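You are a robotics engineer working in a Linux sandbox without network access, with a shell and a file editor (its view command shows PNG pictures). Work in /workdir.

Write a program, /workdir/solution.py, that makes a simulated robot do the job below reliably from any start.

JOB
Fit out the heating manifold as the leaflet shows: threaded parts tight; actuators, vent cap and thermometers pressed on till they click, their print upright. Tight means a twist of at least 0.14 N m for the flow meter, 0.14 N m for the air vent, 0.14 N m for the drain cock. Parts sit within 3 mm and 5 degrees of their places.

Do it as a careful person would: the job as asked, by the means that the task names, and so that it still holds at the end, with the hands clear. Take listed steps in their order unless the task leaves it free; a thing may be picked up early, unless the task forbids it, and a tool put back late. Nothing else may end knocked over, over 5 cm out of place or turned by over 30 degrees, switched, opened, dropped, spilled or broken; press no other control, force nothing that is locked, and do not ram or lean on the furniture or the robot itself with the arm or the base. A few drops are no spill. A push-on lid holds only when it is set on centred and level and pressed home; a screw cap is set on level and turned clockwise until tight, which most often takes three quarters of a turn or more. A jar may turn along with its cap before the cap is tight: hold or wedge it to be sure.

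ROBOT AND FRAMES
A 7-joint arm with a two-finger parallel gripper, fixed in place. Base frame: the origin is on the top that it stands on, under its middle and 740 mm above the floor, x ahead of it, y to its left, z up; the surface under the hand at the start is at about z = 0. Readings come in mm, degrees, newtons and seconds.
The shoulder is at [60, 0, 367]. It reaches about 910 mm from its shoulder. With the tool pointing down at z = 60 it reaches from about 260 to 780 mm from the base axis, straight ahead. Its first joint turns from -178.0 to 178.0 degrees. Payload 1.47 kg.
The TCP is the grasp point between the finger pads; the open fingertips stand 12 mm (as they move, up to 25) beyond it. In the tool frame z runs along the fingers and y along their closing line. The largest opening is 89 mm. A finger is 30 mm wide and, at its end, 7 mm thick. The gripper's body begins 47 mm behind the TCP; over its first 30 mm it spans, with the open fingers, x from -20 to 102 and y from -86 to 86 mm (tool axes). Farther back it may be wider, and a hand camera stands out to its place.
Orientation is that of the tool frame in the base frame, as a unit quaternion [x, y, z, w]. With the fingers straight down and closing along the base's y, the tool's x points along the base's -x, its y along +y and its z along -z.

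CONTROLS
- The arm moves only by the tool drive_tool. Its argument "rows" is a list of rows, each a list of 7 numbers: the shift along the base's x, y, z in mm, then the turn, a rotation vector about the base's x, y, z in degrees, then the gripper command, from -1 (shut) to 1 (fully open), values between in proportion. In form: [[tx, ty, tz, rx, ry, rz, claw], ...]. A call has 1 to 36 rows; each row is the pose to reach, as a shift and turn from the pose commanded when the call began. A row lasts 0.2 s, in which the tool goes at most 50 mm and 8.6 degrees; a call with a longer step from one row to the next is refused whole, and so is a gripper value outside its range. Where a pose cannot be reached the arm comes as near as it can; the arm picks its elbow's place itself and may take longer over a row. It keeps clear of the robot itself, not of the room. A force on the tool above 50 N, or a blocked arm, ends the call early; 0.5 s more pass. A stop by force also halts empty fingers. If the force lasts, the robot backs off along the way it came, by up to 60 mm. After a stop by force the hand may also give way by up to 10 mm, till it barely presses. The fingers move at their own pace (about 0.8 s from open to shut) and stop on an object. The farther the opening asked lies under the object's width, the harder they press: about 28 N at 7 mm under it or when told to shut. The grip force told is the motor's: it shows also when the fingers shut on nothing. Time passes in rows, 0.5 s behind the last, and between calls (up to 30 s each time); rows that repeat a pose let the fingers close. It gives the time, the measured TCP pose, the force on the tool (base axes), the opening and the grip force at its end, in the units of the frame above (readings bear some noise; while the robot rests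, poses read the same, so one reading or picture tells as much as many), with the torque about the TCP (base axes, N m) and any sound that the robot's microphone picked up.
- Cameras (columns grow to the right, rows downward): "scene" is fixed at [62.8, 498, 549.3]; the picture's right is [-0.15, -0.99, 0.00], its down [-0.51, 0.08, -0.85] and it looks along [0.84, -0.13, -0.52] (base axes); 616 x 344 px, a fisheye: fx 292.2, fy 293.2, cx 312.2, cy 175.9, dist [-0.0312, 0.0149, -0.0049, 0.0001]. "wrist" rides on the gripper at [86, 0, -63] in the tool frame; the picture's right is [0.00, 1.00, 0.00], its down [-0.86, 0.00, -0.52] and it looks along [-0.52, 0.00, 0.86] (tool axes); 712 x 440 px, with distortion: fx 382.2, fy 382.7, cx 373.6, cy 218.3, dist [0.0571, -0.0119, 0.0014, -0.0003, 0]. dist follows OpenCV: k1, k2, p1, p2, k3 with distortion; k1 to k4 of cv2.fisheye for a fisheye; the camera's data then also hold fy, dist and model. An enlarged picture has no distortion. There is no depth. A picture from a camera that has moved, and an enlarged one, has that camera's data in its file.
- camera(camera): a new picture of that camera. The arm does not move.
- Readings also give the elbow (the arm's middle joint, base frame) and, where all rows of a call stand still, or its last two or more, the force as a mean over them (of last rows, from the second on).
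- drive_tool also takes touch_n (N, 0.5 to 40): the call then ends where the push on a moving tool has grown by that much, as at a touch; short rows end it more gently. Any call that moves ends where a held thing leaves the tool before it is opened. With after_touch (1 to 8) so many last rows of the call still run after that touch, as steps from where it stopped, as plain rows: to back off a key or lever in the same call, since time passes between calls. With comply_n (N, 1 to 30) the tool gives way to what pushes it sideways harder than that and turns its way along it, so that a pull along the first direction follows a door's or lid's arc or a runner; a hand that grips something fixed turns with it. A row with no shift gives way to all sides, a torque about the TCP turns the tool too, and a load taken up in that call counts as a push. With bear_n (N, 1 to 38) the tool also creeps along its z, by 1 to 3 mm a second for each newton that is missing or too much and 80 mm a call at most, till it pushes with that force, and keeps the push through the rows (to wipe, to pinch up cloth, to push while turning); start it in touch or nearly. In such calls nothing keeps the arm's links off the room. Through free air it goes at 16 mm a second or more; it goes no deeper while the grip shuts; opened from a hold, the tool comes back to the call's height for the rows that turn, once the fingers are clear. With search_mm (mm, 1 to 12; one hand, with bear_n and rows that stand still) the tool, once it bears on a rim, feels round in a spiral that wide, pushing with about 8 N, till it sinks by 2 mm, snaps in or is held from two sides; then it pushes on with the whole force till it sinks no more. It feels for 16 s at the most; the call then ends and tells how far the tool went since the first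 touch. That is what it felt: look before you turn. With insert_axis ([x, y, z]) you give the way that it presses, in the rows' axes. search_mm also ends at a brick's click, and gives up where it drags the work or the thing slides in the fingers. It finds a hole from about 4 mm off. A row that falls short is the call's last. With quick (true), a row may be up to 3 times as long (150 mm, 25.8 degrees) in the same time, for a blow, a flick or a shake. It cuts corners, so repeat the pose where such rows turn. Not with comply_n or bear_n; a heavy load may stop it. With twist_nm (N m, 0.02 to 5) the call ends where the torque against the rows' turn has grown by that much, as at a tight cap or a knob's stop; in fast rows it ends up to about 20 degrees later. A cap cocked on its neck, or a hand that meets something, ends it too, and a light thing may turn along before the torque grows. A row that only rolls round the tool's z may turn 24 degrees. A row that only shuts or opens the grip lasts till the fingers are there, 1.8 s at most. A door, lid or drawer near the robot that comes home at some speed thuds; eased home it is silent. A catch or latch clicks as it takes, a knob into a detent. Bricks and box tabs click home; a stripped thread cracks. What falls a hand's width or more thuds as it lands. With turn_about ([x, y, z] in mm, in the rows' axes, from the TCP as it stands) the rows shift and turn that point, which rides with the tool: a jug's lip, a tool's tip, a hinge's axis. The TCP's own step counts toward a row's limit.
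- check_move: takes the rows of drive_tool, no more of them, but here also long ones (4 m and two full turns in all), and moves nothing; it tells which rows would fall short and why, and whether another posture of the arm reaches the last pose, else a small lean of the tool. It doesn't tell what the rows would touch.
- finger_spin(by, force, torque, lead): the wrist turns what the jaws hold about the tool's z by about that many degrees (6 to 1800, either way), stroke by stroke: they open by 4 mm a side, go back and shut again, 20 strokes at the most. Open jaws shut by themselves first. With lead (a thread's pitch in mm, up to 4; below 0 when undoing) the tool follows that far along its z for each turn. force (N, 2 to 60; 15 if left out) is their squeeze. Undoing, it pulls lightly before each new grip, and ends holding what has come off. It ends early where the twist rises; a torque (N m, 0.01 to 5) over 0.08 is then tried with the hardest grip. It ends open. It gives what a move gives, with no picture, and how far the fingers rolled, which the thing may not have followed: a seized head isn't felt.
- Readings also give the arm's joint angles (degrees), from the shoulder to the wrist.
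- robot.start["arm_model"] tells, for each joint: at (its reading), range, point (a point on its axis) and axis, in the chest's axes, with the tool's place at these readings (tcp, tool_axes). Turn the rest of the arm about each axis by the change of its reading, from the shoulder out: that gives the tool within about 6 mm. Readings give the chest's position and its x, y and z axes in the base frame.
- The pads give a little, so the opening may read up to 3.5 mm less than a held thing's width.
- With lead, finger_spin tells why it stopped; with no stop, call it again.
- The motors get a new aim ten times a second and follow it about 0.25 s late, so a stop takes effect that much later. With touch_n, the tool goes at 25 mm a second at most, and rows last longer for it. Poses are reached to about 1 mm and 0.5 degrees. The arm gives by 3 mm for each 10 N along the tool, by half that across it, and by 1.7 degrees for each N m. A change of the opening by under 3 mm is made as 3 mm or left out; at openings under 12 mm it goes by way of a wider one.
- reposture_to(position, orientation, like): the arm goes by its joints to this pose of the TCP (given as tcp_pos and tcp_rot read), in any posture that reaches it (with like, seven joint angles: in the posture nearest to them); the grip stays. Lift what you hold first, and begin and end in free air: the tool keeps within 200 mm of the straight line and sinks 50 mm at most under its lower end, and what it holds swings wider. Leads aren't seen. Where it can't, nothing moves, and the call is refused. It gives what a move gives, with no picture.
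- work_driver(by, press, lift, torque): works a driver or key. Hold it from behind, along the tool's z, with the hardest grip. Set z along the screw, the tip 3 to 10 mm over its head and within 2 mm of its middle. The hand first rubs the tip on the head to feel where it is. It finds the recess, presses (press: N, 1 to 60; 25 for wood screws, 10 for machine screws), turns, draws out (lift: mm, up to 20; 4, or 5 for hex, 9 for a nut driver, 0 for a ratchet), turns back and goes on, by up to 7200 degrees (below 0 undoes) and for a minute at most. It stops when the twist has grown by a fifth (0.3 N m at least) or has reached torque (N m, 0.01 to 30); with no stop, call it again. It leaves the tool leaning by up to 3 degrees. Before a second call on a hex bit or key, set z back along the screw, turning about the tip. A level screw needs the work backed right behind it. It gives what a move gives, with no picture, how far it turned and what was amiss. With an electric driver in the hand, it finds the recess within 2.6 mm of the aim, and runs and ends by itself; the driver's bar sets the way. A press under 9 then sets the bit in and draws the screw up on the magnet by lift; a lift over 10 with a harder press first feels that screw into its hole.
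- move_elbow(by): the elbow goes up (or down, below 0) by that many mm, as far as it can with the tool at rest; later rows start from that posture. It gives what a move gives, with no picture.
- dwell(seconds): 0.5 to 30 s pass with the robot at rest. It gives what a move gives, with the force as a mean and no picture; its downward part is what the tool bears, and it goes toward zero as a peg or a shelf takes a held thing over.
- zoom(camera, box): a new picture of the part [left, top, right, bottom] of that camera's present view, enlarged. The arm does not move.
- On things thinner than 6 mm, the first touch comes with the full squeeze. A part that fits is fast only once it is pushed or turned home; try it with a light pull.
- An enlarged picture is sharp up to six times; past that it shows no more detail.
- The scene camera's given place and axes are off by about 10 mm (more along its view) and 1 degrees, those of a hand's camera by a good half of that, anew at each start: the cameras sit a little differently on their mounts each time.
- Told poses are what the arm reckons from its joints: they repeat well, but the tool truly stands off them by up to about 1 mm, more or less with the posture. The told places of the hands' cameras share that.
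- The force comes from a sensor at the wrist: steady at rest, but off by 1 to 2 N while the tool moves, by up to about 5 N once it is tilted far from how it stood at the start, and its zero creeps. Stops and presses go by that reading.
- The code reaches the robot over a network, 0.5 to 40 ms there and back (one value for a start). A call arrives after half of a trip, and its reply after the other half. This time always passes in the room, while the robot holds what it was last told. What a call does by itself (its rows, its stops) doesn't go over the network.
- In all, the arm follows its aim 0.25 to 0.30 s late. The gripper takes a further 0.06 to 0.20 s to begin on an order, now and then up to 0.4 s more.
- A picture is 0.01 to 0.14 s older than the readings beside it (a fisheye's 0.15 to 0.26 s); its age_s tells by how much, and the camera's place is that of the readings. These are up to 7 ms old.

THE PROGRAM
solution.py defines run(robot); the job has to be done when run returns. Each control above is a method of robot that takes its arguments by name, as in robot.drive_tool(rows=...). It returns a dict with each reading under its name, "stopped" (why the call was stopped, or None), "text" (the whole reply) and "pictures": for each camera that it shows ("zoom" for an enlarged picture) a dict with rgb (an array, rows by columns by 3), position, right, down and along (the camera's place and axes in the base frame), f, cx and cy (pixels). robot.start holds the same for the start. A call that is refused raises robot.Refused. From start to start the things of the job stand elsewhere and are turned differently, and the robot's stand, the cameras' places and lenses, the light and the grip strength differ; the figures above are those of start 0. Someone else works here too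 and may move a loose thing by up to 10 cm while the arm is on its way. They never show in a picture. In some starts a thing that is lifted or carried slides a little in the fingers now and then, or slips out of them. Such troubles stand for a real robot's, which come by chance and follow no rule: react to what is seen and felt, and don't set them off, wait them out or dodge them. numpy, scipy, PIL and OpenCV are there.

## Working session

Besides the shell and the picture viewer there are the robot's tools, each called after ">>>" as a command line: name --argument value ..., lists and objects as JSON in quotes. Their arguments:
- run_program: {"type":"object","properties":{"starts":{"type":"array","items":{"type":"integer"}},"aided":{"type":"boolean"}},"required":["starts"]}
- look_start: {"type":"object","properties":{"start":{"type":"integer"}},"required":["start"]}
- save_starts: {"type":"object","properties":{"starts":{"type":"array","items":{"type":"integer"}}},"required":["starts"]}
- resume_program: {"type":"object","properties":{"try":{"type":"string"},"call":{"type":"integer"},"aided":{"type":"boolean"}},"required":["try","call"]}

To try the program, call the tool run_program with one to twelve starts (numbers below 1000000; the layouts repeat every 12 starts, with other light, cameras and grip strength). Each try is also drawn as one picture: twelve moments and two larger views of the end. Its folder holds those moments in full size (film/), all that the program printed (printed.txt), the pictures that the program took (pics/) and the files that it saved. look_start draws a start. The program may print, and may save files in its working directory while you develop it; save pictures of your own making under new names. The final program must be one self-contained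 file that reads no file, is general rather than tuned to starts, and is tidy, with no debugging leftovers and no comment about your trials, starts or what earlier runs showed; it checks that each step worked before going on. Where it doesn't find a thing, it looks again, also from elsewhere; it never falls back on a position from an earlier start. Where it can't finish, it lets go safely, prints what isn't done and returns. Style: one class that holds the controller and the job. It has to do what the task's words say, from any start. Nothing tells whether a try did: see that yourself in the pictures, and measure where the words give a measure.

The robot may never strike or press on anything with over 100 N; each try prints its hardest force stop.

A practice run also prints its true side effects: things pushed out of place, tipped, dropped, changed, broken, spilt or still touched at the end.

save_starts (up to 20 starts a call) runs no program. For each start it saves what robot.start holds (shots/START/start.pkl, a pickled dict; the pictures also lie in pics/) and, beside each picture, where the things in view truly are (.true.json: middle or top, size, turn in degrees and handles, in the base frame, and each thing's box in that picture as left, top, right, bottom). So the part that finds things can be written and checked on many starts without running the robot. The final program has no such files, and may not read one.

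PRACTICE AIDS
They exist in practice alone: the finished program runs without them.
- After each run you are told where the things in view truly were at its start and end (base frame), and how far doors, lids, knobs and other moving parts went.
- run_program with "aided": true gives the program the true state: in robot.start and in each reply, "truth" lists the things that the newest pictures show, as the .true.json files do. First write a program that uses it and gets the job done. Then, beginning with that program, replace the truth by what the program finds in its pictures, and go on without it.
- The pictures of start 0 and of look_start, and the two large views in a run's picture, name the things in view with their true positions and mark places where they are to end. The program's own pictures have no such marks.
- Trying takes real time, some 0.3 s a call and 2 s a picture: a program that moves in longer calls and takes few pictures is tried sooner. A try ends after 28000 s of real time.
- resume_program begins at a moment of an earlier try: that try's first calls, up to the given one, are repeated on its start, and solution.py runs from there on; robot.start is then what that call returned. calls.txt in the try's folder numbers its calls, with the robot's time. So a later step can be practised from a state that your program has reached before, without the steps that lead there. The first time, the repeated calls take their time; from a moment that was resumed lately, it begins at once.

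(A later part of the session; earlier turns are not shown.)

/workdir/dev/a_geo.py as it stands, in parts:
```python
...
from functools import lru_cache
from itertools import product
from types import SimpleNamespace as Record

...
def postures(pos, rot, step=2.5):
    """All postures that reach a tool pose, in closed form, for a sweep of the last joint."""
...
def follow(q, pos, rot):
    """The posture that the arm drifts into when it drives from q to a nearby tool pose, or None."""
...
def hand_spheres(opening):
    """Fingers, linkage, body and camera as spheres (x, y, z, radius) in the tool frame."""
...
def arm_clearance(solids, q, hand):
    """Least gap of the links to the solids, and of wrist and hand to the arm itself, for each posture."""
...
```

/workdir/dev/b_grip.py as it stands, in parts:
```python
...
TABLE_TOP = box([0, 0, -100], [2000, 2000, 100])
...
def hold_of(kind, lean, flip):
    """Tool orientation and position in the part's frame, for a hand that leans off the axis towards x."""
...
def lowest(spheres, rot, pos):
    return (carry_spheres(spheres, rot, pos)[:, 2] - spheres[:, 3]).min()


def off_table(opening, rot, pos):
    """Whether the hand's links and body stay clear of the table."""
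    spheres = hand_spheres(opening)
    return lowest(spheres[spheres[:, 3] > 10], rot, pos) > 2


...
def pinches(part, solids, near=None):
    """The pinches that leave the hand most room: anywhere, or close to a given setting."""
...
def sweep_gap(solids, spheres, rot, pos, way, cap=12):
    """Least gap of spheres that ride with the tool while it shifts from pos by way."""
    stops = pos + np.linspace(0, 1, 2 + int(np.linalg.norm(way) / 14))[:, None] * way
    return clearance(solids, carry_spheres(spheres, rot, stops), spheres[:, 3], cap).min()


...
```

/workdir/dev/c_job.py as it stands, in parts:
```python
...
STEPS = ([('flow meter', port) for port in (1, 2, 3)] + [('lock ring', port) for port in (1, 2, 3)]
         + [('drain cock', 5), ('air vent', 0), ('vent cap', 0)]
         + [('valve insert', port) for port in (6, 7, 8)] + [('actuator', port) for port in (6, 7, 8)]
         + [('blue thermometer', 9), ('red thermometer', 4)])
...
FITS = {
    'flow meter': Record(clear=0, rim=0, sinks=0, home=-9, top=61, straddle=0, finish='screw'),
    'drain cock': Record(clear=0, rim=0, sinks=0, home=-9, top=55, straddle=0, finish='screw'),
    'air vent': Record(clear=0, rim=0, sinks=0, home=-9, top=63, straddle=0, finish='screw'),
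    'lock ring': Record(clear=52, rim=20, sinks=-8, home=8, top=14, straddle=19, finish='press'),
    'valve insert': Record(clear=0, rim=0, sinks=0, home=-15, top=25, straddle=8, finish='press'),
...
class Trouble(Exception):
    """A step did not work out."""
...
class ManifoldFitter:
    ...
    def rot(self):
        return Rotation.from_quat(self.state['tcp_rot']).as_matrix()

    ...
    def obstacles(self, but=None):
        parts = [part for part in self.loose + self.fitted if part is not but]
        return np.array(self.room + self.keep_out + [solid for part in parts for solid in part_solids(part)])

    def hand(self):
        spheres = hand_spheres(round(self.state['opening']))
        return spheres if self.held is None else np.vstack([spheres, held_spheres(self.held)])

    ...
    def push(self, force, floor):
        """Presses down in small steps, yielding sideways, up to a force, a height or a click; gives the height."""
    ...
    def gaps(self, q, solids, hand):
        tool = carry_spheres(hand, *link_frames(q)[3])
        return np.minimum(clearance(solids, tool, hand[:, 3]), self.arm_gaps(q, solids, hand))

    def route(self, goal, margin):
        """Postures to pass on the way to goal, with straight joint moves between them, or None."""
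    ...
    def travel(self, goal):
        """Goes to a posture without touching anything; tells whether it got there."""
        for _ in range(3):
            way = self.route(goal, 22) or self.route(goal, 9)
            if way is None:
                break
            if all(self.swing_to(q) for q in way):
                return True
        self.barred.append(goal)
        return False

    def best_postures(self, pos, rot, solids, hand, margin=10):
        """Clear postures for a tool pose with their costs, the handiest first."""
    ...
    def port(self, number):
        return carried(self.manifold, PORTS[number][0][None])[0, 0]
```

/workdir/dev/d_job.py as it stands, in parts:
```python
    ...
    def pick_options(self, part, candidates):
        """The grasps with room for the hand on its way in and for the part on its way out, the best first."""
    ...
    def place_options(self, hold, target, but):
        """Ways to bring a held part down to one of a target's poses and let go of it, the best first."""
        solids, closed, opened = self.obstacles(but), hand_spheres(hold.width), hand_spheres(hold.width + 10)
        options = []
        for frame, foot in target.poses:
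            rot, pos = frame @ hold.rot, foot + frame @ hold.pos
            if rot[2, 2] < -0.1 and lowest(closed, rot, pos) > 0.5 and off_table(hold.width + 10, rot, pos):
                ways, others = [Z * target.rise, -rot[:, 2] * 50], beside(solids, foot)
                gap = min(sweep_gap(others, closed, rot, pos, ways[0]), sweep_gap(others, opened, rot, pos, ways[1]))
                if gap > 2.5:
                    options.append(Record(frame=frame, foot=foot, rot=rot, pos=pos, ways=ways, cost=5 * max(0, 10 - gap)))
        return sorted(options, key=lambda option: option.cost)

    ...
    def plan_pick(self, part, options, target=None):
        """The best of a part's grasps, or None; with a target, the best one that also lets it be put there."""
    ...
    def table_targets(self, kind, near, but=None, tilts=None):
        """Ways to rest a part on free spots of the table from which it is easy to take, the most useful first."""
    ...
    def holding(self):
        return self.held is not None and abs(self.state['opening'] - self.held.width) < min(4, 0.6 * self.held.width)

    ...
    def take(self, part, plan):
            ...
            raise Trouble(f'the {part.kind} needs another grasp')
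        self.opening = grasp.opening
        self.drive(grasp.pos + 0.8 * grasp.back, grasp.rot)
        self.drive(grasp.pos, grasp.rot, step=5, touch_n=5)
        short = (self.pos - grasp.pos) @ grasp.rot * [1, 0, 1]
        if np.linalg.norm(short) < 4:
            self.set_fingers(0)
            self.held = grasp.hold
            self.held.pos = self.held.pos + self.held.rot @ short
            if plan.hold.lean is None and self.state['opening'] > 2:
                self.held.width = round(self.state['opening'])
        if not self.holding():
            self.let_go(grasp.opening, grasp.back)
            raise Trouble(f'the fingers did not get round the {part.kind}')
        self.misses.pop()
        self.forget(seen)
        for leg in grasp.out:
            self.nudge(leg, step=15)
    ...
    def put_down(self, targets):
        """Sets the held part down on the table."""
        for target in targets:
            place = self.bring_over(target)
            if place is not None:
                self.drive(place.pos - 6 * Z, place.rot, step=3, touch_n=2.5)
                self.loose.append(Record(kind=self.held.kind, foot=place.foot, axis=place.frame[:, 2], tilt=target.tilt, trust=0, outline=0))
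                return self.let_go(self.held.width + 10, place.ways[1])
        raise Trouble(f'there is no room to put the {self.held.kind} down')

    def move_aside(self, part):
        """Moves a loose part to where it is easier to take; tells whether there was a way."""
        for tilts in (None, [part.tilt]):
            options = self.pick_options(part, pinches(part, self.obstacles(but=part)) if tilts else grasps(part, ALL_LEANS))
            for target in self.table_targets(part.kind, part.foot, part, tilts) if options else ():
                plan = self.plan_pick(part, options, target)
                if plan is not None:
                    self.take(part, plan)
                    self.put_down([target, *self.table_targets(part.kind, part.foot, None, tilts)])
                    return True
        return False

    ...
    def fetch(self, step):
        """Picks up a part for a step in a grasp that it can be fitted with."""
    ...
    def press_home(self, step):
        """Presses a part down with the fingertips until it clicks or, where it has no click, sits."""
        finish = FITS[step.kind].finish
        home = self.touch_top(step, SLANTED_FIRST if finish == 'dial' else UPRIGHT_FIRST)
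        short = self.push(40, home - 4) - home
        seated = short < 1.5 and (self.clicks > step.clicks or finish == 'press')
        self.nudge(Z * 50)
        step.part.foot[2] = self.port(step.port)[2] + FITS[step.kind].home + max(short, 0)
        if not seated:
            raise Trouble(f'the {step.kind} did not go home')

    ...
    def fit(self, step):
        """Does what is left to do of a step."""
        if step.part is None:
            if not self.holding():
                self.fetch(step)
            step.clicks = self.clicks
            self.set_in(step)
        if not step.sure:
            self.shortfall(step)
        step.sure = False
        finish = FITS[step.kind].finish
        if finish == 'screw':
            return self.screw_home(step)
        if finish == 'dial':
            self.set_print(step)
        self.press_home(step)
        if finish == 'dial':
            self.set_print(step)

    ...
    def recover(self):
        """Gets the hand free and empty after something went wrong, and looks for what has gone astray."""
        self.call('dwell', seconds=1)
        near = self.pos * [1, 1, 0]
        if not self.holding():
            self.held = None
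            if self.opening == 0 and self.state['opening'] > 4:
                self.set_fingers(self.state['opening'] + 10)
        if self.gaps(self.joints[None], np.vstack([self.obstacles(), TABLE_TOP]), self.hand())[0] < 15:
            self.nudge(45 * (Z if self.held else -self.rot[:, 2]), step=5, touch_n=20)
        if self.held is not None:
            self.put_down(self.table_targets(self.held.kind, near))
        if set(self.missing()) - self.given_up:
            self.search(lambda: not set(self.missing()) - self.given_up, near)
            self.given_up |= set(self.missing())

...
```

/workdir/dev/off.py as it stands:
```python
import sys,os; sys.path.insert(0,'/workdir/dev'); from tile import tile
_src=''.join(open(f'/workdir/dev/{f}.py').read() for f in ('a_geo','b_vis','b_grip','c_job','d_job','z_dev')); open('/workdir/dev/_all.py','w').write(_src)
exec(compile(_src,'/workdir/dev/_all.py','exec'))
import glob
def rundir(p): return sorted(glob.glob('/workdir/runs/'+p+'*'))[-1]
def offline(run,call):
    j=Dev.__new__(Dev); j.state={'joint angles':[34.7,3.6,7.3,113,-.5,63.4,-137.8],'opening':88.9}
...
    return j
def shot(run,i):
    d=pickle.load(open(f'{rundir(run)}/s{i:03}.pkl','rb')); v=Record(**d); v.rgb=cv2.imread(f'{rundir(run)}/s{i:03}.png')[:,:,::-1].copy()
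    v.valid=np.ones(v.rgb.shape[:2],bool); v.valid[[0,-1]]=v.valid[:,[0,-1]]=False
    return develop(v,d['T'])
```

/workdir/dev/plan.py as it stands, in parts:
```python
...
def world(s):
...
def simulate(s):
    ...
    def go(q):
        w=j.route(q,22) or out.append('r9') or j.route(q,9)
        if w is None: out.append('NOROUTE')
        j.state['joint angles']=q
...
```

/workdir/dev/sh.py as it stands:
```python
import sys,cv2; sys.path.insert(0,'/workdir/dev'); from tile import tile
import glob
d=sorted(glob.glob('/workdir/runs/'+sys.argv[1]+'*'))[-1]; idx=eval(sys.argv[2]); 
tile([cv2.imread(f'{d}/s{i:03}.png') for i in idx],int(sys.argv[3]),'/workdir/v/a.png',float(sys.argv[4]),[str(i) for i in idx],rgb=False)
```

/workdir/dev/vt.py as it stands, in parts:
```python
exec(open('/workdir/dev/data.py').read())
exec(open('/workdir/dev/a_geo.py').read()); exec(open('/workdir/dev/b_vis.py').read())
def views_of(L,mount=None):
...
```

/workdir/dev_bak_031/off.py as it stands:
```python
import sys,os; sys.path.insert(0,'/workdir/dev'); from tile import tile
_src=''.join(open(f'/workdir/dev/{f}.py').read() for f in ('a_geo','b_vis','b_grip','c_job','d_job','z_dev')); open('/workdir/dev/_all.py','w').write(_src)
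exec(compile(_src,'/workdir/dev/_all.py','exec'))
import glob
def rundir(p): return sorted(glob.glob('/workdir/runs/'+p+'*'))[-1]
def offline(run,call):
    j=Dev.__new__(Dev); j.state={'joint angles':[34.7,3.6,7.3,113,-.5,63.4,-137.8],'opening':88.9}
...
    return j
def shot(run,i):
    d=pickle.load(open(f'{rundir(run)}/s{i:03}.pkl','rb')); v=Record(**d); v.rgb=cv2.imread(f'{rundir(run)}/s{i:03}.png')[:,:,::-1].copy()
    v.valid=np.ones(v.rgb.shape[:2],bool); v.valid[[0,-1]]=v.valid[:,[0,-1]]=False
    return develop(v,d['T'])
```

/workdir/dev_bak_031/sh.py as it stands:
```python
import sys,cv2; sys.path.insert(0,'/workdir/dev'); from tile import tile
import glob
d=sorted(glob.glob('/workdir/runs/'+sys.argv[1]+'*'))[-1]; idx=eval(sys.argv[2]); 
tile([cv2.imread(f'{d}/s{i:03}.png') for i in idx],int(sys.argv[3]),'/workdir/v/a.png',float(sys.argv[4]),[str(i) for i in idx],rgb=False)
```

```bash
cd /workdir && export OMP_NUM_THREADS=1 && sed -i "s/if w is None: out.append('NOROUTE')/if w is None: out.append('NOROUTE'); print(j.joints,q,j.held and j.held.kind,j.gaps(np.array([j.joints,q]),np.vstack([j.obstacles(),TABLE_TOP]),j.hand()),link_frames(j.joints)[3][1],link_frames(q)[3][1])/" dev/plan.py && timeout 500 python3 dev/plan.py 8 | head -3 | cut -c1-250
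```

```text
[  1.17 -53.42 122.27 124.68   9.86  44.95 110.53] [  0.31  -0.84   5.99 159.44   4.94  66.31   2.42] drain cock [40.    7.87] [-64.57 408.02 100.1 ] [183.04  30.18 141.91]
8 48s None/None:41,246 ASIDE(valve insert,0) | mete 65/0:21,166 s120 | mete 75/0:48,210 s120 | mete 105/0:72,162 ASIDE(flow meter,96) 65/0:21,120 s120 | ring 0/0:0,105 | ring 0/0:0,107 | ring 0/0:0,160 | cock 45/0:11,189 r9 NOROUTE s45L45 tL30 | vent
```

```bash
cd /workdir && export OMP_NUM_THREADS=1 && cat > dev/t8.py <<'E'
exec(open('/workdir/dev/plan.py').read().split("if __name__")[0])
j=world(8); j.loose=[p for p in j.loose if p.kind not in('flow meter','lock ring','drain cock')]
for k,p in STEPS[:6]: j.fitted.append(Record(kind=k,foot=j.port(p)+Z*FITS[k].home,axis=Z))
j.held=hold_of('drain cock',45,0); a=np.array([1.17,-53.42,122.27,124.68,9.86,44.95,110.53]); b=np.array([0.31,-0.84,5.99,159.44,4.94,66.31,2.42])
j.state.update({'opening':28.5,'joint angles':a})
solids=np.vstack([j.obstacles(),TABLE_TOP]); hand=j.hand()
print(j.gaps(np.linspace(a,b,20),solids,hand).round())
for m in (22,9):
  for k in range(5):
    t=time.time(); r=j.route(b,m); print(m,r and len(r),round(time.time()-t,1),end=' | ')
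E
python3 dev/t8.py
```

```text
[ 40.  23.   4. -16. -41. -67. -78. -52. -36. -17.   6.  24.  33.  40.  31.  17.  -8.  19.  29.  11.]
22 None 1.2 | 22 4 1.1 | 22 None 1.3 | 22 4 1.2 | 22 None 1.4 | 9 3 1.2 | 9 3 1.4 | 9 None 1.2 | 9 None 1.2 | 9 3 1.4 | 
```

```bash
cd /workdir && python3 - <<'E'
p='dev/c_job.py'; s=open(p).read()
s=s.replace("way = self.route(goal, 22) or self.route(goal, 9)","way = next(filter(None, (self.route(goal, margin) for margin in (22, 18, 14, 9, 9, 9))), None)")
open(p,'w').write(s)
p='dev/plan.py'; s=open(p).read()
s=s.replace("w=j.route(q,22) or out.append('r9') or j.route(q,9)","w=j.route(q,22) or j.route(q,18) or j.route(q,14) or out.append('r9') or j.route(q,9) or j.route(q,9) or j.route(q,9)")
open(p,'w').write(s)
E
./m e5
```

```text
(no output)
```

>>> run_program --starts '[8,10,6]' --aided true

```text
start 8: the program ran to its end; ended at 301 s after 164 calls; force stops 0; side effects: none; picture: runs/032_start8/film.png
truly, at the start (base frame, mm): lock ring middle [130.0, 544.0, 7.0], turned 24.0 degrees; valve insert middle [219.0, 133.0, 15.0], turned 157.0 degrees; lock ring middle [180.0, 673.0, 7.0], turned 56.0 degrees; lock ring middle [340.0, 311.0, 7.0], turned -101.0 degrees; valve insert middle [411.0, -145.0, 15.0], turned -16.0 degrees; flow meter middle [340.0, 438.0, 11.0], turned -101.0 degrees; valve actuator middle [350.0, -60.0, 20.0], turned 45.0 degrees; flow meter middle [126.0, 330.0, 11.0], turned -91.0 degrees; valve actuator middle [282.0, -94.0, 20.0], turned -82.0 degrees; flow meter middle [358.0, 215.0, 11.0], turned 134.0 degrees; valve actuator middle [375.0, -230.0, 20.0], turned 93.0 degrees; red thermometer middle [325.0, 120.0, 15.0], turned -154.0 degrees; blue thermometer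 middle [280.0, -252.0, 15.0], turned 19.0 degrees; air vent middle [66.0, 580.0, 17.0], turned -92.0 degrees; vent cap middle [68.0, 270.0, 7.0], turned -161.0 degrees; drain cock middle [-33.0, 412.0, 14.0], turned 9.0 degrees
truly, at the end (base frame, mm): lock ring middle [130.0, 544.0, 7.0], turned 24.0 degrees; valve insert middle [218.0, 136.0, 10.0], turned 151.0 degrees; lock ring middle [180.0, 673.0, 7.0], turned 56.0 degrees; lock ring middle [340.0, 311.0, 7.0], turned -101.0 degrees; flow meter middle [340.0, 438.0, 11.0], turned -101.0 degrees; flow meter middle [126.0, 330.0, 11.0], turned -91.0 degrees; flow meter middle [358.0, 215.0, 11.0], turned 134.0 degrees; red thermometer middle [325.0, 120.0, 15.0], turned -154.0 degrees; blue thermometer middle [280.0, -252.0, 15.0], turned 19.0 degrees; air vent middle [66.0, 580.0, 17.0], turned -92.0 degrees; vent cap middle [68.0, 270.0, 7.0], turned -161.0 degrees; drain cock middle [-33.0, 412.0, 14.0], turned 9.0 degrees; leaflet middle [508.0, 150.0, 133.0], turned -90.0 degrees; insert holder middle [176.0, -150.0, 8.0], turned -90.0 degrees; meter holder middle [236.0, 485.0, 6.0], turned -90.0 degrees
e insert down
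trouble: there is no room to put the valve insert down
trouble: there is no room to put the valve insert down
trouble: there is no room to put the valve insert down
trouble: there is no room to put the valve insert down
trouble: the blue thermometer cannot be fitted in this grasp
trouble: there is no room to put the valve insert down
trouble: there is no room to put the valve insert down
trouble: there is no room to put the valve insert down
trouble: there is no room to put the valve insert down
trouble: there is no room to put the valve insert down
trouble: there is no room to put the valve insert down
trouble: there is no room to put the valve insert down
trouble: there is no room to put the valve insert down
trouble: the red thermometer cannot be fitted in this grasp
trouble: there is no room to put the valve insert down
trouble: there is no room to put the valve insert down
trouble: there is no room to put the valve insert down
trouble: there is no room to put the valve insert down
trouble: there is no room to put the valve insert down
trouble: there is no room to put the valve insert down
trouble: there is no room to put the valve insert down
trouble: there is no room to put the valve insert down
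not done: flow meter at port 1: there is no room to put the valve insert down
not done: flow meter at port 2: there is no room to put the valve insert down
not done: flow meter at port 3: there is no room to put the valve insert down
not done: lock ring at port 1: the part under it is not fitted
not done: lock ring at port 2: the part under it is not fitted
not done: lock ring at port 3: the part under it is not fitted
not done: drain cock at port 5: there is no room to put the valve insert down
not done: air vent at port 0: there is no room to put the valve insert down
not done: vent cap at port 0: the part under it is not fitted
not done: valve insert at port 6: there is no room to put the valve insert down
not done: valve insert at port 7: there is no room to put the valve insert down
not done: valve insert at port 8: there is no room to put the valve insert down
not done: actuator at port 6: the part under it is not fitted
not done: actuator at port 7: the part under it is not fitted
not done: actuator at port 8: the part under it is not fitted
not done: blue thermometer at port 9: there is no room to put the valve insert down
not done: red thermometer at port 4: there is no room to put the valve insert down
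0 of 17 parts fitted and checked

start 10: the program ran to its end; ended at 1770 s after 1141 calls; force stops 0; side effects: none; picture: runs/032_start10/film.png
truly, at the start (base frame, mm): lock ring middle [268.0, 257.0, 7.0], turned 64.0 degrees; lock ring middle [125.0, 395.0, 7.0], turned 132.0 degrees; valve insert middle [387.0, -299.0, 15.0], turned 157.0 degrees; lock ring middle [35.0, 416.0, 7.0], turned 116.0 degrees; valve insert middle [113.0, -314.0, 15.0], turned -160.0 degrees; flow meter middle [347.0, 602.0, 11.0], turned -115.0 degrees; valve actuator middle [498.0, -189.0, 20.0], turned -53.0 degrees; flow meter middle [192.0, 569.0, 11.0], turned -119.0 degrees; valve actuator middle [333.0, -186.0, 20.0], turned 45.0 degrees; flow meter middle [377.0, 134.0, 11.0], turned -22.0 degrees; valve actuator middle [359.0, -79.0, 20.0], turned 57.0 degrees; red thermometer middle [405.0, -177.0, 15.0], turned -82.0 degrees; blue thermometer middle [322.0, -303.0, 15.0], turned 8.0 degrees; air vent middle [450.0, 390.0, 17.0], turned 3.0 degrees; drain cock middle [187.0, 461.0, 14.0], turned -39.0 degrees; leaflet middle [542.0, 90.0, 133.0], turned -89.0 degrees
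truly, at the end (base frame, mm): lock ring middle [314.0, 160.0, 83.0], turned 61.0 degrees; lock ring middle [314.0, 101.0, 83.0], turned 40.0 degrees; lock ring middle [314.0, 41.0, 83.0], turned 12.0 degrees; flow meter middle [314.0, 40.0, 90.0], turned 46.0 degrees; valve actuator middle [218.0, 160.0, 89.0], turned 151.0 degrees; flow meter middle [314.0, 100.0, 90.0], turned 55.0 degrees; valve actuator middle [218.0, 40.0, 89.0], turned 90.0 degrees; flow meter middle [314.0, 160.0, 90.0], turned 131.0 degrees; valve actuator middle [218.0, 100.0, 89.0], turned 90.0 degrees; red thermometer middle [314.0, 220.0, 73.0], turned -91.0 degrees; blue thermometer middle [218.0, 220.0, 73.0], turned -89.0 degrees; air vent middle [314.0, -20.0, 91.0], turned -46.0 degrees; vent cap middle [314.0, -20.0, 121.0], turned 26.0 degrees; leaflet middle [542.0, 90.0, 133.0], turned -89.0 degrees; meter holder middle [286.0, 435.0, 6.0], turned -90.0 degrees
trouble: the fingers did not get round the lock ring
trouble: the valve insert did not go home
17 of 17 parts fitted and checked

start 6: the program ran to its end; ended at 1635 s after 1033 calls; force stops 1, the hardest at 50 N; side effects: none; picture: runs/032_start6/film.png
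truly, at the start (base frame, mm): lock ring middle [29.0, 527.0, 7.0], turned 146.0 degrees; valve insert middle [405.0, 112.0, 15.0], turned -107.0 degrees; lock ring middle [344.0, 620.0, 7.0], turned 128.0 degrees; valve insert middle [399.0, -68.0, 15.0], turned -40.0 degrees; lock ring middle [171.0, 453.0, 7.0], turned -33.0 degrees; valve insert middle [414.0, 54.0, 15.0], turned 57.0 degrees; flow meter middle [372.0, 331.0, 11.0], turned 90.0 degrees; valve actuator middle [388.0, 194.0, 20.0], turned -142.0 degrees; flow meter middle [124.0, 239.0, 11.0], turned 104.0 degrees; valve actuator middle [121.0, -332.0, 20.0], turned 94.0 degrees; flow meter middle [283.0, 622.0, 11.0], turned 102.0 degrees; valve actuator middle [327.0, -246.0, 20.0], turned 0.0 degrees; red thermometer middle [333.0, -103.0, 15.0], turned 107.0 degrees; blue thermometer middle [28.0, -193.0, 15.0], turned 124.0 degrees; air vent middle [30.0, 329.0, 17.0], turned 162.0 degrees; drain cock middle [148.0, 358.0, 14.0], turned 85.0 degrees
truly, at the end (base frame, mm): lock ring middle [314.0, 150.0, 83.0], turned 85.0 degrees; lock ring middle [314.0, 210.0, 83.0], turned 112.0 degrees; lock ring middle [314.0, 90.0, 83.0], turned -94.0 degrees; flow meter middle [314.0, 150.0, 90.0], turned 69.0 degrees; valve actuator middle [218.0, 150.0, 89.0], turned 151.0 degrees; flow meter middle [314.0, 90.0, 90.0], turned 72.0 degrees; valve actuator middle [218.0, 210.0, 89.0], turned 135.0 degrees; flow meter middle [314.0, 210.0, 90.0], turned 71.0 degrees; valve actuator middle [218.0, 90.0, 89.0], turned 74.0 degrees; red thermometer middle [314.0, 270.0, 73.0], turned -91.0 degrees; blue thermometer middle [218.0, 270.0, 73.0], turned -89.0 degrees; air vent middle [314.0, 30.0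, 91.0], turned -65.0 degrees; drain cock middle [218.0, 30.0, 87.0], turned -99.0 degrees; meter holder middle [286.0, 485.0, 6.0], turned -90.0 degrees; leaflet middle [559.0, 99.0, 133.0], turned -90.0 degrees
17 of 17 parts fitted and checked
```

```bash
cd /workdir; ./lg 032_start8 20 52 | cut -c1-210; echo; grep -n "stopped\|force on the tool" runs/032_start6/log.txt | grep -v "as much as\|twist\|torque" | cut -c1-260 | head
```

```text
20 t=33 repos [ 24 -44 -1 174 -1 50 124] p [263. 88.9 204.4] F [0 -0.1 -0.1] w 88.8
22 t=34 repos [ 35 -33 2 169 1 45 116] p [263.6 149.2 204.2] F [-0.2 -0.1 0.2] w 88.8
24 t=50 repos [-39 -22 17 151 -9 89 147] p [ 193. -111. 268.8] F [-0.6 0.1 0.1] w 88.8
25 t=52 repos [-86 -33 15 141 -8 89 137] p [ 92.7 -236.3 357.8] F [-0.2 -0.2 0.3] w 88.8
27 t=54 repos [-41 -30 11 140 -7 76 104] p [ 299.4 -176.8 346.5] F [-0.2 -0.2 0.2] w 88.8
28 t=57 repos [ 3 -26 8 140 -6 62 72] p [411.9 49.2 343.3] F [0.3 -0.1 0.2] w 88.8
29 t=59 repos [ 50 -23 4 140 -5 48 40] p [314.1 320.4 347.4] F [0.1 0.1 0.2] w 88.8
30 t=60 repos [ 92 -19 3 140 -2 35 6] p [ 24.2 457.2 357.6] F [0.2 0.1 0.3] w 88.8
CHECK 31 make_room
LOOSE [(actuator [282 -91 20] 90) (vent cap [67 271 7] 0) (actuator [351 -60 20] 90) (valve insert [412 -143 14] 0) (actuator [376 -229 20] 90) (red thermometer [325 122 14] 0) (lock ring [340 314 7] 0) (flow m
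32 t=73 repos [ 50 0 -7 145 -71 1 10] p [361.4 373.2 233.9] F [0.2 0.4 0.2] w 88.8
33 t=76 repos [ -5 20 -4 149 -142 -33 15] p [244.4 89. 110.4] F [-0.1 0.3 0.2] w 88.8
 SEEN (array([219.5 133.5 14.5]) np.float64(0.94))
35 t=78 drive {n: 1 [0 0 0 0 0 0 -1]} p [244.8 89.3 110.3] F [0 0.1 0.3] w 0.0
36 t=80 repos [ 36 0 -19 150 -169 -39 67] p [222.5 93.5 171.8] F [-0.1 0 0.2] w 0.0
37 t=82 repos [ 76 6 -40 153 -172 -24 88] p [218.4 127.3 124.1] F [0 0.2 0.4] w 0.0
38 t=82 drive {n: 1 [0.3 -0.1 -30.7 0.2 -0.1 -0.1 -1]} p [218.2 127. 93. ] F [-0.1 0.3 0.2] w 0.0
39 t=85 drive {touch_n: 3 n: 11 [0.5 0.2 -42.6 0 0 -0.1 -1]} p [218.6 127.6 53.3] F [-0.1 -0.2 1.6] w 0.0 stopped in row 11: touch;
40 t=86 drive {n: 1 [0 0 -1.2 0 0 0 -1]} p [218.6 127.6 53.2] F [-0.2 -0.3 3.8] w 0.0
41 t=88 drive {touch_n: 15 n: 6 [-8 -13.9 0 0 0 0 -1]} p [210.9 113.9 52.8] F [-0.5 -0.4 3.2] w 0.0
42 t=90 drive {n: 5 [0 0 70 0 0 0 -1]} p [211.3 113. 122.2] F [0 0.1 0.1] w 0.0
43 t=91 repos [ 79 -7 -36 151 -135 8 99] p [325.7 310.4 206.7] F [0.2 0.2 -0.1] w 0.0
44 t=93 repos [ 75 -17 -22 146 -96 38 110] p [412.3 329.7 348.7] F [0.7 0.9 0] w 0.0
45 t=95 repos [ 70 -39 2 136 -17 99 131] p [199.3 177.8 418.1] F [0.5 0.1 0.1] w 0.0
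46 t=96 repos [ 68 -39 2 146 -17 90 133] p [199.9 177.2 357.5] F [0.2 0.3 0.2] w 0.0
48 t=108 repos [ 41 -15 11 173 -9 32 150] p [207.7 150.5 119.4] F [-0.1 0.3 0.3] w 0.0
 SEEN (array([208.1 118.2 10.4]) np.float64(0.35))
50 t=110 drive {n: 1 [0 0 0 0 0 0 -1]} p [207.6 150.5 119.2] F [-0.1 0.3 0.2] w 0.0
51 t=112 repos [ 37 -15 4 150 -53 11 141] p [399.1 323.2 311.9] F [0.4 0.5 0.1] w 0.0
52 t=115 repos [ 63 -24 -33 150 -127 -16 121] p [310.4 304.5 326.6] F [0.2 0.6 -0.1] w 0.0

333:315 t=630 drive {'n': 1, 'last': [-0.3, -0.2, -2.0, 0.0, 0.0, 0.0, -0.6]} p [313.8  90.1 115.9] F [0.2, 1.2, 0.4] T [-0.14, -0.01, -0.01] w 19.1 g 0.0 | stopped in row 1: the force on the tool passed its limit at 50 N (the readings are from after the stop)
382:360 t=688 drive {'n': 1, 'last': [6.1, 3.3, 14.3, 0.0, 0.0, 0.0, -0.6]} p [314.1 150.1 115.4] F [0.0, 0.9, 1.6] T [-0.16, 0.05, 0.01] w 18.5 g 0.0 | stopped in row 1: the held thing left the tool; the commanded pose is now the measured one 
432:406 t=740 drive {'n': 2, 'last': [0.0, 0.0, 50.0, 0.0, 0.0, 0.0, -0.6]} p [312.8 209.6 160.2] F [0.5, 0.6, 0.5] T [-0.05, 0.07, -0.01] w 19.1 g 0.0 | stopped in row 2: the held thing left the tool; the commanded pose is now the measured one 
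```

```bash
cd /workdir && ./lg 032_start8 52 100 | grep -v repos | cut -c1-190 | head -50; ./lg 032_start6 298 318 | cut -c1-130; ./lg 032_start6 352 362 | cut -c1-130; python3 dev/sh.py 032_start8 "[13,14,15,16,17,18,19,20]" 4 0.5
```

```text
54 t=117 drive {n: 1 [1 0.2 -29.8 0.1 -0.1 0 -1]} p [209.1 107.7 87.4] F [0 0.1 0.2] w 0.0
55 t=120 drive {touch_n: 3 n: 11 [-0.5 0.3 -42.5 -0.1 0.1 0 -1]} p [209.2 108.2 47.4] F [0.2 0 1.3] w 0.0 stopped in row 11: touch;
56 t=121 drive {n: 1 [0 0 -1.2 0 0 0 -1]} p [209.1 108.1 47.3] F [0 -0.3 3.9] w 0.0
57 t=123 drive {touch_n: 15 n: 6 [8 13.9 0 0 0 0 -1]} p [216.7 122. 46.7] F [-0.3 -0.7 3] w 0.0
58 t=124 drive {n: 5 [0 0 70 0 0 0 -1]} p [216.1 122.1 116.8] F [-0.2 0.2 0.4] w 0.0
TAKE valve insert [216.6 136.1 11. ] [-5.3 -8.5 0. ] lean None None cost 52
64 t=139 drive {n: 1 [0 0 0 0 0 0 -0.2]} p [179.6 156.6 356.8] F [0.3 0.3 0.4] w 33.9
 TRUE {centre: [218 134 10] yaw: 150 tilt: 75 foot_top_z: [-6 26]}
 SEEN (array([218.4 135.7 10.4]) np.float64(0.37))
70 t=147 drive {n: 3 [-5.4 -0.2 -14.4 -0.1 -0.2 -16.8 -0.1]} p [211.9 135.6 85.2] F [0.1 0.4 0.3] w 40.8
71 t=150 drive {touch_n: 5 n: 12 [-1.6 0.2 -55.8 0 -0.3 -0.2 -0.1]} p [211. 136.5 29.5] F [-0.2 0.2 0.6] w 40.8
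72 t=152 drive {n: 1 [0 0 0 0 0 0 -1]} p [211. 136.5 29.5] F [0 0.1 0.5] w 29.1
73 t=152 drive {n: 1 [0 0 2 0 0 0 -1]} p [210.8 136.4 31.2] F [0 0.3 0] w 29.1
74 t=155 drive {n: 5 [0 0 70 0 0 0 -1]} p [211.8 136.2 102.3] F [0 0.1 -0.4] w 29.1
RECOVER
75 t=156 dwell {seconds: 1} p [211.6 136.1 102.2] F [-0.2 0.2 -0.4] w 28.8
76 t=159 drive {touch_n: 20 n: 9 [0 0 45 0 0 0 -1]} p [211.4 136.5 147.2] F [-0.2 0.5 -0.4] w 29.1
RECOVER
77 t=160 dwell {seconds: 1} p [211.3 136.4 147. ] F [-0.1 0.2 -0.2] w 28.8
RECOVER
78 t=162 dwell {seconds: 1} p [211.3 136.4 147. ] F [-0.2 0.3 -0.3] w 28.8
RECOVER
79 t=163 dwell {seconds: 1} p [211.3 136.4 147. ] F [0.1 0.2 -0.2] w 28.8
RECOVER
80 t=165 dwell {seconds: 1} p [211.3 136.4 147. ] F [0 0.2 -0.4] w 29.1
CHECK 80 flow meter 1
CHECK 80 set_in
TROUBLE the flow meter cannot be fitted in this grasp
RECOVER
81 t=166 dwell {seconds: 1} p [211.3 136.4 147. ] F [0 0.4 -0.2] w 29.1
RECOVER
82 t=168 dwell {seconds: 1} p [211.4 136.4 147. ] F [0 0 -0.4] w 28.8
RECOVER
83 t=170 dwell {seconds: 1} p [211.4 136.4 147. ] F [-0.2 0.3 -0.3] w 29.1
RECOVER
84 t=171 dwell {seconds: 1} p [211.3 136.4 147. ] F [-0.2 0.3 -0.2] w 29.1
RECOVER
85 t=173 dwell {seconds: 1} p [211.3 136.4 147. ] F [0 0.3 -0.4] w 29.1
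RECOVER
86 t=174 dwell {seconds: 1} p [211.3 136.4 147. ] F [0 0.5 -0.4] w 28.8
RECOVER
87 t=176 dwell {seconds: 1} p [211.3 136.4 147. ] F [0 0.5 -0.2] w 29.1
RECOVER
88 t=177 dwell {seconds: 1} p [211.3 136.4 147. ] F [-0.1 0.3 -0.3] w 29.1
CHECK 88 flow meter 2
CHECK 88 set_in
TROUBLE the flow meter cannot be fitted in this grasp
RECOVER
89 t=179 dwell {seconds: 1} p [211.3 136.4 147. ] F [-0.1 0.1 0] w 29.1
RECOVER
 HOLD guess [313.9 89.9 141.3]
299 t=613 drive {touch_n: 3 n: 22 [0 -0.1 -64.3 -0.1 0.5 -0.1 -1]} p [313.2 89.3 113.4] F [0.2 0.8 0] w 30.4 stopped in row 18: to
300 t=614 drive {n: 1 [0 0 -2 0 0 0 -1]} p [313.4 89.4 112.2] F [0.1 0.9 -0.2] w 30.4
301 t=614 drive {n: 1 [0 0 -2 0 0 0 -1]} p [313.4 89.5 109.5] F [-0.1 1.2 0] w 30.4
302 t=615 drive {n: 1 [0 0 0 0 0 0 -1]} p [313.2 89.4 109.5] F [0.1 0.7 -0.2] w 30.4
303 t=616 drive {touch_n: 4 n: 5 [1.2 -4.3 0 0 0 0 -1]} p [313.2 89.3 109.4] F [-0.2 1.1 0] w 30.4 stopped in row 3: touch;
304 t=618 drive {touch_n: 4 n: 5 [-1.2 4.4 0.1 0 0 0 -1]} p [313.1 90.7 109.5] F [0.1 0.5 -0.1] w 30.4 stopped in row 4: touch;
305 t=618 drive {n: 1 [0 -0.7 0 0 0 0 -1]} p [313.1 90.7 109.5] F [0.2 0.9 -0.2] w 30.4
306 t=619 drive {n: 1 [0 0 0 0 0 0 -0.1]} p [312.3 89.9 109.3] F [-0.2 1.1 0] w 40.5
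307 t=621 drive {n: 4 [0 0 50 0 0 0 -0.1]} p [312.8 89.7 159.7] F [0.1 1.2 0.2] w 40.5
308 t=622 drive {n: 1 [0 0 0 0 0 0 -0.6]} p [312.8 89.7 159.8] F [0.3 1 0.2] w 19.6
309 t=623 repos [ 21 -21 -2 168 -1 32 5] p [313.8 89.8 165.2] F [0.1 0.8 0.1] w 19.6
311 t=626 drive {touch_n: 3 n: 15 [-0.1 -0.1 -56.1 0 0 0.1 -0.6]} p [313.8 89.1 115.5] F [-0.4 0.6 0.6] w 19.6 stopped in row 15: 
312 t=627 drive {n: 1 [0 0 -2 0 0 0 -0.6]} p [313.9 89.6 115.6] F [-1.9 0.2 6.5] w 19.6
313 t=628 drive {n: 1 [-0.2 0 -2 0 0 0 -0.6]} p [314. 89.6 115.5] F [-4.1 -0.7 13.3] w 19.6
314 t=629 drive {n: 1 [-0.4 -0.1 -2 0 0 0 -0.6]} p [314. 89.7 115.5] F [-3.7 -1.2 18] w 20.0
315 t=630 drive {n: 1 [-0.3 -0.2 -2 0 0 0 -0.6]} p [313.8 90.1 115.9] F [0.2 1.2 0.4] w 19.1 stopped in row 1: the force on the to
316 t=631 drive {n: 2 [0 0 50 0 0 0 -0.6]} p [314. 89.9 165.4] F [-0.2 0.7 0.1] w 18.7
CHECK 316 lock ring 2
TAKE lock ring [ 29. 525.8 7. ] [ 0. 0. 10.] lean 0 0 cost 0
317 t=633 drive {n: 1 [0 0 0 0 0 0 -0]} p [314.2 90. 165.4] F [-0.3 0.5 0] w 42.9
318 t=635 repos [ 48 5 8 142 -3 33 -2] p [286.9 336.5 160.9] F [0.1 1 -0.2] w 42.9
352 t=679 drive {n: 1 [-0.4 -0.3 -0.7 0 0 0 -0.6]} p [314.6 150.3 115. ] F [-4.1 -2 31.8] w 18.5
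353 t=679 drive {n: 1 [-0.4 -0.3 -0.7 0 0 0 -0.6]} p [314.6 150.3 115. ] F [-4.1 -1.9 32] w 18.5
354 t=680 drive {n: 1 [-0.4 -0.3 -0.7 0 0 0 -0.6]} p [314.6 150.2 114.9] F [-3.9 -1.2 34.2] w 18.5
355 t=681 drive {n: 1 [-0.4 -0.2 -0.7 0 0 0 -0.6]} p [314.7 150.1 114.9] F [-4.9 -1.4 37.1] w 18.7
356 t=682 drive {n: 1 [-0.5 -0.2 -0.7 0 0 0 -0.6]} p [314.7 150.1 114.9] F [-4.7 -1.5 37] w 18.7
357 t=682 drive {n: 1 [-0.5 -0.2 -0.7 0 0 0 -0.6]} p [314.6 150.2 114.9] F [-3.9 -1.6 39.2] w 18.7
358 t=684 drive {n: 1 [-0.4 -0.2 -0.7 0 0 0 -0.6]} p [314.1 150.5 113.3] F [-3.3 -0.4 38] w 28.4
359 t=686 drive {n: 1 [-0.4 -0.1 -0.7 0 0 0 -0.6]} p [314.4 150.4 114.5] F [-3.2 -0.8 40.4] w 20.9
360 t=688 drive {n: 1 [6.1 3.3 14.3 0 0 0 -0.6]} p [314.1 150.1 115.4] F [0 0.9 1.6] w 18.5 stopped in row 1: the held thing left 
361 t=689 drive {n: 2 [0 0 50 0 0 0 -0.6]} p [313.8 150.6 165.7] F [0.4 1.3 0.2] w 18.5
CHECK 361 lock ring 3
TAKE lock ring [344.2 619.4 7. ] [ 0. 0. 10.] lean 0 0 cost 0
362 t=690 drive {n: 1 [0 0 0 0 0 0 -0]} p [313.9 150.7 165.6] F [0.5 1.2 0.4] w 42.5[ WARN:0@0.040] global loadsave.cpp:275 findDecoder imread_('/workdir/runs/032_start8/s019.png'): can't open/read file: check file path/integrity
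[ WARN:0@0.040] global loadsave.cpp:275 findDecoder imread_('/workdir/runs/032_start8/s020.png'): can't open/read file: check file path/integrity
Traceback (most recent call last):
  File "/workdir/dev/sh.py", line 4, in <module>
    tile([cv2.imread(f'{d}/s{i:03}.png') for i in idx],int(sys.argv[3]),'/workdir/v/a.png',float(sys.argv[4]),[str(i) for i in idx],rgb=False)
    ~~~~^^^^^^^^^^^^^^^^^^^^^^^^^^^^^^^^^^^^^^^^^^^^^^^^^^^^^^^^^^^^^^^^^^^^^^^^^^^^^^^^^^^^^^^^^^^^^^^^^^^^^^^^^^^^^^^^^^^^^^^^^^^^^^^^^^^^^^
  File "/workdir/dev/tile.py", line 3, in tile
    ims=[cv2.resize(i,None,fx=scale,fy=scale,interpolation=cv2.INTER_AREA if scale<1 else cv2.INTER_CUBIC) if scale!=1 else i for i in ims]
         ~~~~~~~~~~^^^^^^^^^^^^^^^^^^^^^^^^^^^^^^^^^^^^^^^^^^^^^^^^^^^^^^^^^^^^^^^^^^^^^^^^^^^^^^^^^^^^^^^
cv2.error: OpenCV(4.12.0) /io/opencv/modules/imgproc/src/resize.cpp:4208: error: (-215:Assertion failed) !ssize.empty() in function 'resize'
```

View /workdir/v/a.png

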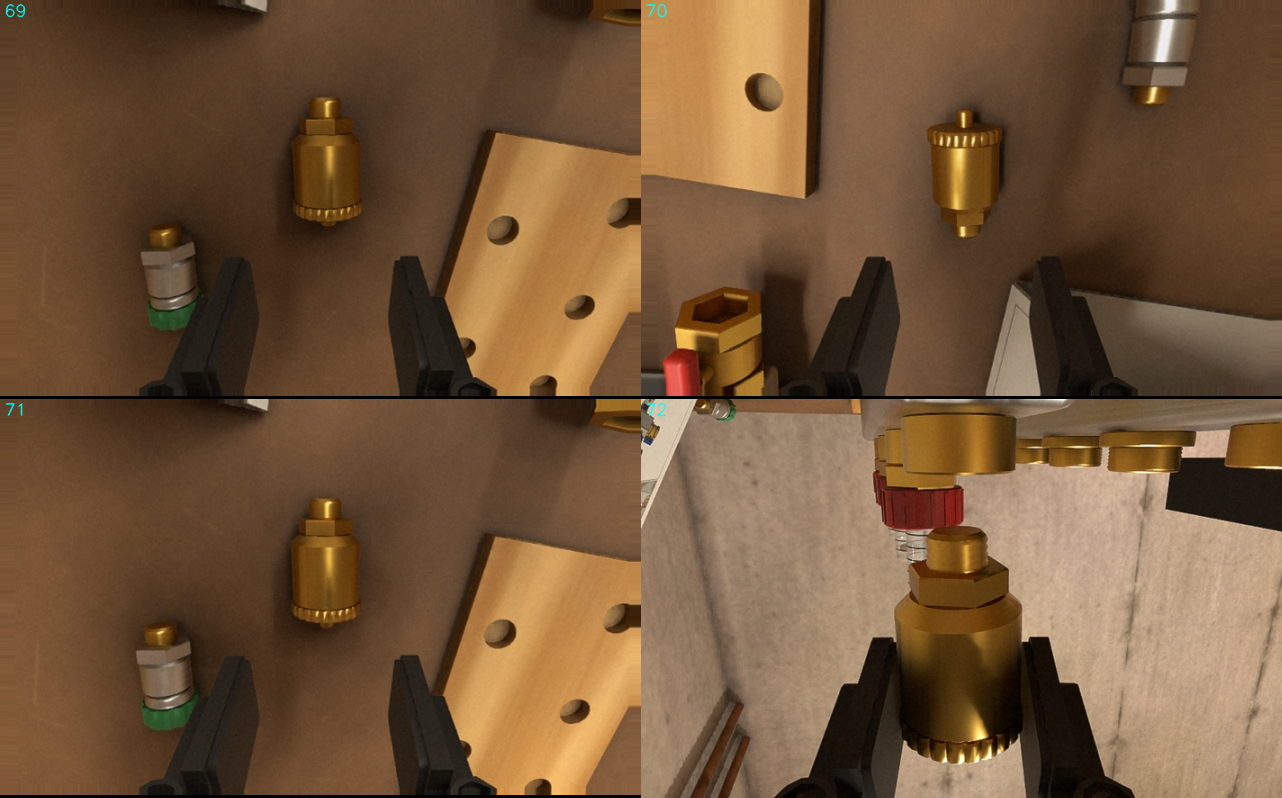

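```bash
cd /workdir && export OMP_NUM_THREADS=1 && python3 - <<'E'
p='dev/d_job.py'; s=open(p).read()
s=s.replace('''            rot, pos = frame @ hold.rot, foot + frame @ hold.pos
            if rot[2, 2] < -0.1 and lowest(closed, rot, pos) > 0.5 and off_table(hold.width + 10, rot, pos):
''','''            rot = frame @ hold.rot
            drop = max(0, 1 - lowest(closed, rot, foot + frame @ hold.pos))
            pos = foot + frame @ hold.pos + Z * drop
            if rot[2, 2] < -0.1 and drop < (0.5 if hold.lean is not None else 12) and off_table(hold.width + 10, rot, pos):
''')
s=s.replace("ways=ways, cost=5 * max(0, 10 - gap)))","ways=ways, cost=5 * (max(0, 10 - gap) + drop)))")
s=s.replace('''            self.held.pos = self.held.pos + self.held.rot @ short
''','''            self.held.pos, self.held.tilt = self.held.pos + self.held.rot @ short, seen.tilt
''')
s=s.replace('''        """Sets the held part down on the table."""
        for target in targets:
''','''        """Sets the held part down on the table: at one of the targets, or else tilted as it was found."""
        for target in chain(targets, self.table_targets(self.held.kind, self.pos * [1, 1, 0], tilts=[self.held.tilt])):
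''')
s=s.replace('''                    self.put_down([target, *self.table_targets(part.kind, part.foot, None, tilts)])
''','''                    self.put_down([] if tilts else [target, *self.table_targets(part.kind, part.foot)])
''')
s=s.replace('''            self.put_down(self.table_targets(self.held.kind, near))
''','''            self.put_down([] if self.held.lean is None else self.table_targets(self.held.kind, near))
''')
s=s.replace('''        if step.part is None:
            if not self.holding():
                self.fetch(step)
''','''        if self.held is not None:
            raise Trouble(f'the hand is not rid of the {self.held.kind}')
        if step.part is None:
            self.fetch(step)
''')
s=s.replace('''        short = self.push(40, home - 4) - home
''','''        short = self.push(15 if step.kind == 'lock ring' and self.pos[2] < home + 1.2 else 40, home - 4) - home
''')
open(p,'w').write(s)
p='dev/a_geo.py'; s=open(p).read()
s=s.replace("from itertools import product\n","from itertools import chain, product\n")
open(p,'w').write(s)
E
./m e5; cat dev/off.py; cat > dev/t8.py <<'E'
exec(open('/workdir/dev/off.py').read())
j=offline('032_start8',31)
p=[p for p in j.loose if p.kind=='valve insert' and abs(p.foot[0]-219)<10][0]
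print(p.foot,j.manifold)
for foot in (p.foot.copy(),np.array([219.5,133.5,0])):
    p.foot=foot
    S=j.obstacles(but=p)
    P=list(pinches(p,S))
    for g in P: print(g.setting,g.hold.width,round(g.cost,1),[round(sweep_gap(S,hand_spheres(g.hold.width+e),g.rot,g.pos,g.back),1) for e in (6,4)])
    o=j.pick_options(p,P); print(len(o),[round(g.cost) for g in o], j.plan_pick(p,o) is not None)
E
python3 dev/t8.py
```

```text
import sys,os; sys.path.insert(0,'/workdir/dev'); from tile import tile
_src=''.join(open(f'/workdir/dev/{f}.py').read() for f in ('a_geo','b_vis','b_grip','c_job','d_job','z_dev')); open('/workdir/dev/_all.py','w').write(_src)
exec(compile(_src,'/workdir/dev/_all.py','exec'))
import glob
def rundir(p): return sorted(glob.glob('/workdir/runs/'+p+'*'))[-1]
def offline(run,call):
    j=Dev.__new__(Dev); j.state={'joint angles':[34.7,3.6,7.3,113,-.5,63.4,-137.8],'opening':88.9}
    j.__dict__.update(keep_out=[],misses=[],barred=[],clicks=0,given_up=set())
    j.__dict__.update(pickle.load(open(f'{rundir(run)}/ck{call}.pkl','rb'))); j.logf=sys.stdout; j.room=ROBOT_STAND+j.room[len(ROBOT_STAND):]
    return j
def shot(run,i):
    d=pickle.load(open(f'{rundir(run)}/s{i:03}.pkl','rb')); v=Record(**d); v.rgb=cv2.imread(f'{rundir(run)}/s{i:03}.png')[:,:,::-1].copy()
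    v.valid=np.ones(v.rgb.shape[:2],bool); v.valid[[0,-1]]=v.valid[:,[0,-1]]=False
    return develop(v,d['T'])
[218.3 134.4   0. ] [216.  151.2   0.2]
[ 80.1   4.2 -10.6  -1.5] 22 6.6 [np.float64(-1.6), np.float64(-0.9)]
[269.7 -10.6   5.4  -2.9] 22 3.9 [np.float64(-1.5), np.float64(-1.5)]
[17.   0.3 -3.4 -3.4] 22 3.1 [np.float64(4.5), np.float64(4.4)]
[-0.3 -1.2 -9.6 -2.9] 22 6.0 [np.float64(5.3), np.float64(5.3)]
2 [30, 46] False
[90.  0. -8. -3.] 22 4.8 [np.float64(-2.6), np.float64(-2.1)]
[270.   0.   8.  -3.] 22 4.8 [np.float64(-2.6), np.float64(-2.1)]
[20.1  1.3 -3.7 -3.8] 22 2.7 [np.float64(4.0), np.float64(4.6)]
[  0.7   1.7 -11.1  -3.8] 22 7.5 [np.float64(4.9), np.float64(4.9)]
2 [36, 50] True
```

```bash
cd /workdir && export OMP_NUM_THREADS=1 && cat >> dev/t8.py <<'E'
p.foot=np.array([218.3,134.4,0]); S=j.obstacles(but=p); o=j.pick_options(p,list(pinches(p,S)))
for g in o:
    S2=np.vstack([S,TABLE_TOP]); h=hand_spheres(g.opening)
    q=postures(g.pos,g.rot); gap=arm_clearance(S2,q,h); print(g.setting,len(q),(gap>6).sum(),q[gap.argmax()],gap.max())
    B=j.best_postures(g.pos,g.rot,S2,h,6)
    for c,q in B[:6]:
        w=[follow(q,g.pos+x,g.rot) for x in g.ways]; print(round(c),q,w[0], [None if x is None else arm_clearance(S2,x[None],h).round() for x in w])
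E
python3 dev/t8.py | tail -n +11
```

```text
2 [36, 50] True
[-0.3 -1.2 -9.6 -2.9] 295 100 [  39.3   22.3   -1.9  150.6 -169.6   -8.2 -152.5] 33.79809998767064
100 [ 38.1  12.6   2.  177.9  -2.2  -9.6  42.5] None [None, None]
104 [ 39.8  12.6  -0.9 177.9  -5.9  -9.6  45. ] None [None, None]
109 [ 41.5  12.7  -3.8 177.8  -9.5  -9.6  47.5] None [None, None]
113 [ 43.1  12.8  -6.5 177.7 -13.2  -9.6  50. ] None [None, None]
117 [ 30.1  13.1  15.8 177.5  16.   -9.7  30. ] None [None, None]
120 [ 28.7  13.3  18.3 177.4  19.6  -9.7  27.5] None [None, None]
[14.9  2.2 -3.7 -3.6] 238 29 [  46.6   20.6   -0.9  152.6  170.8   -5.  -140. ] 25.583530022428477
145 [  52.1   19.7    2.2  155.5  146.6   -3.8 -107.5] [   9.4    5.3   38.1  155.3  166.4  -19.2 -134.7] [array([15.]), array([15.])]
146 [  52.7   19.6    2.2  155.8  144.8   -3.7 -105. ] [   7.1    5.5   40.7  155.4  165.5  -19.2 -133.6] [array([14.]), array([14.])]
151 [ 55.   19.2   1.7 156.9 139.2  -3.  -97.5] [   0.3    6.    48.6  155.7  162.5  -19.4 -129.8] [array([13.]), array([13.])]
```

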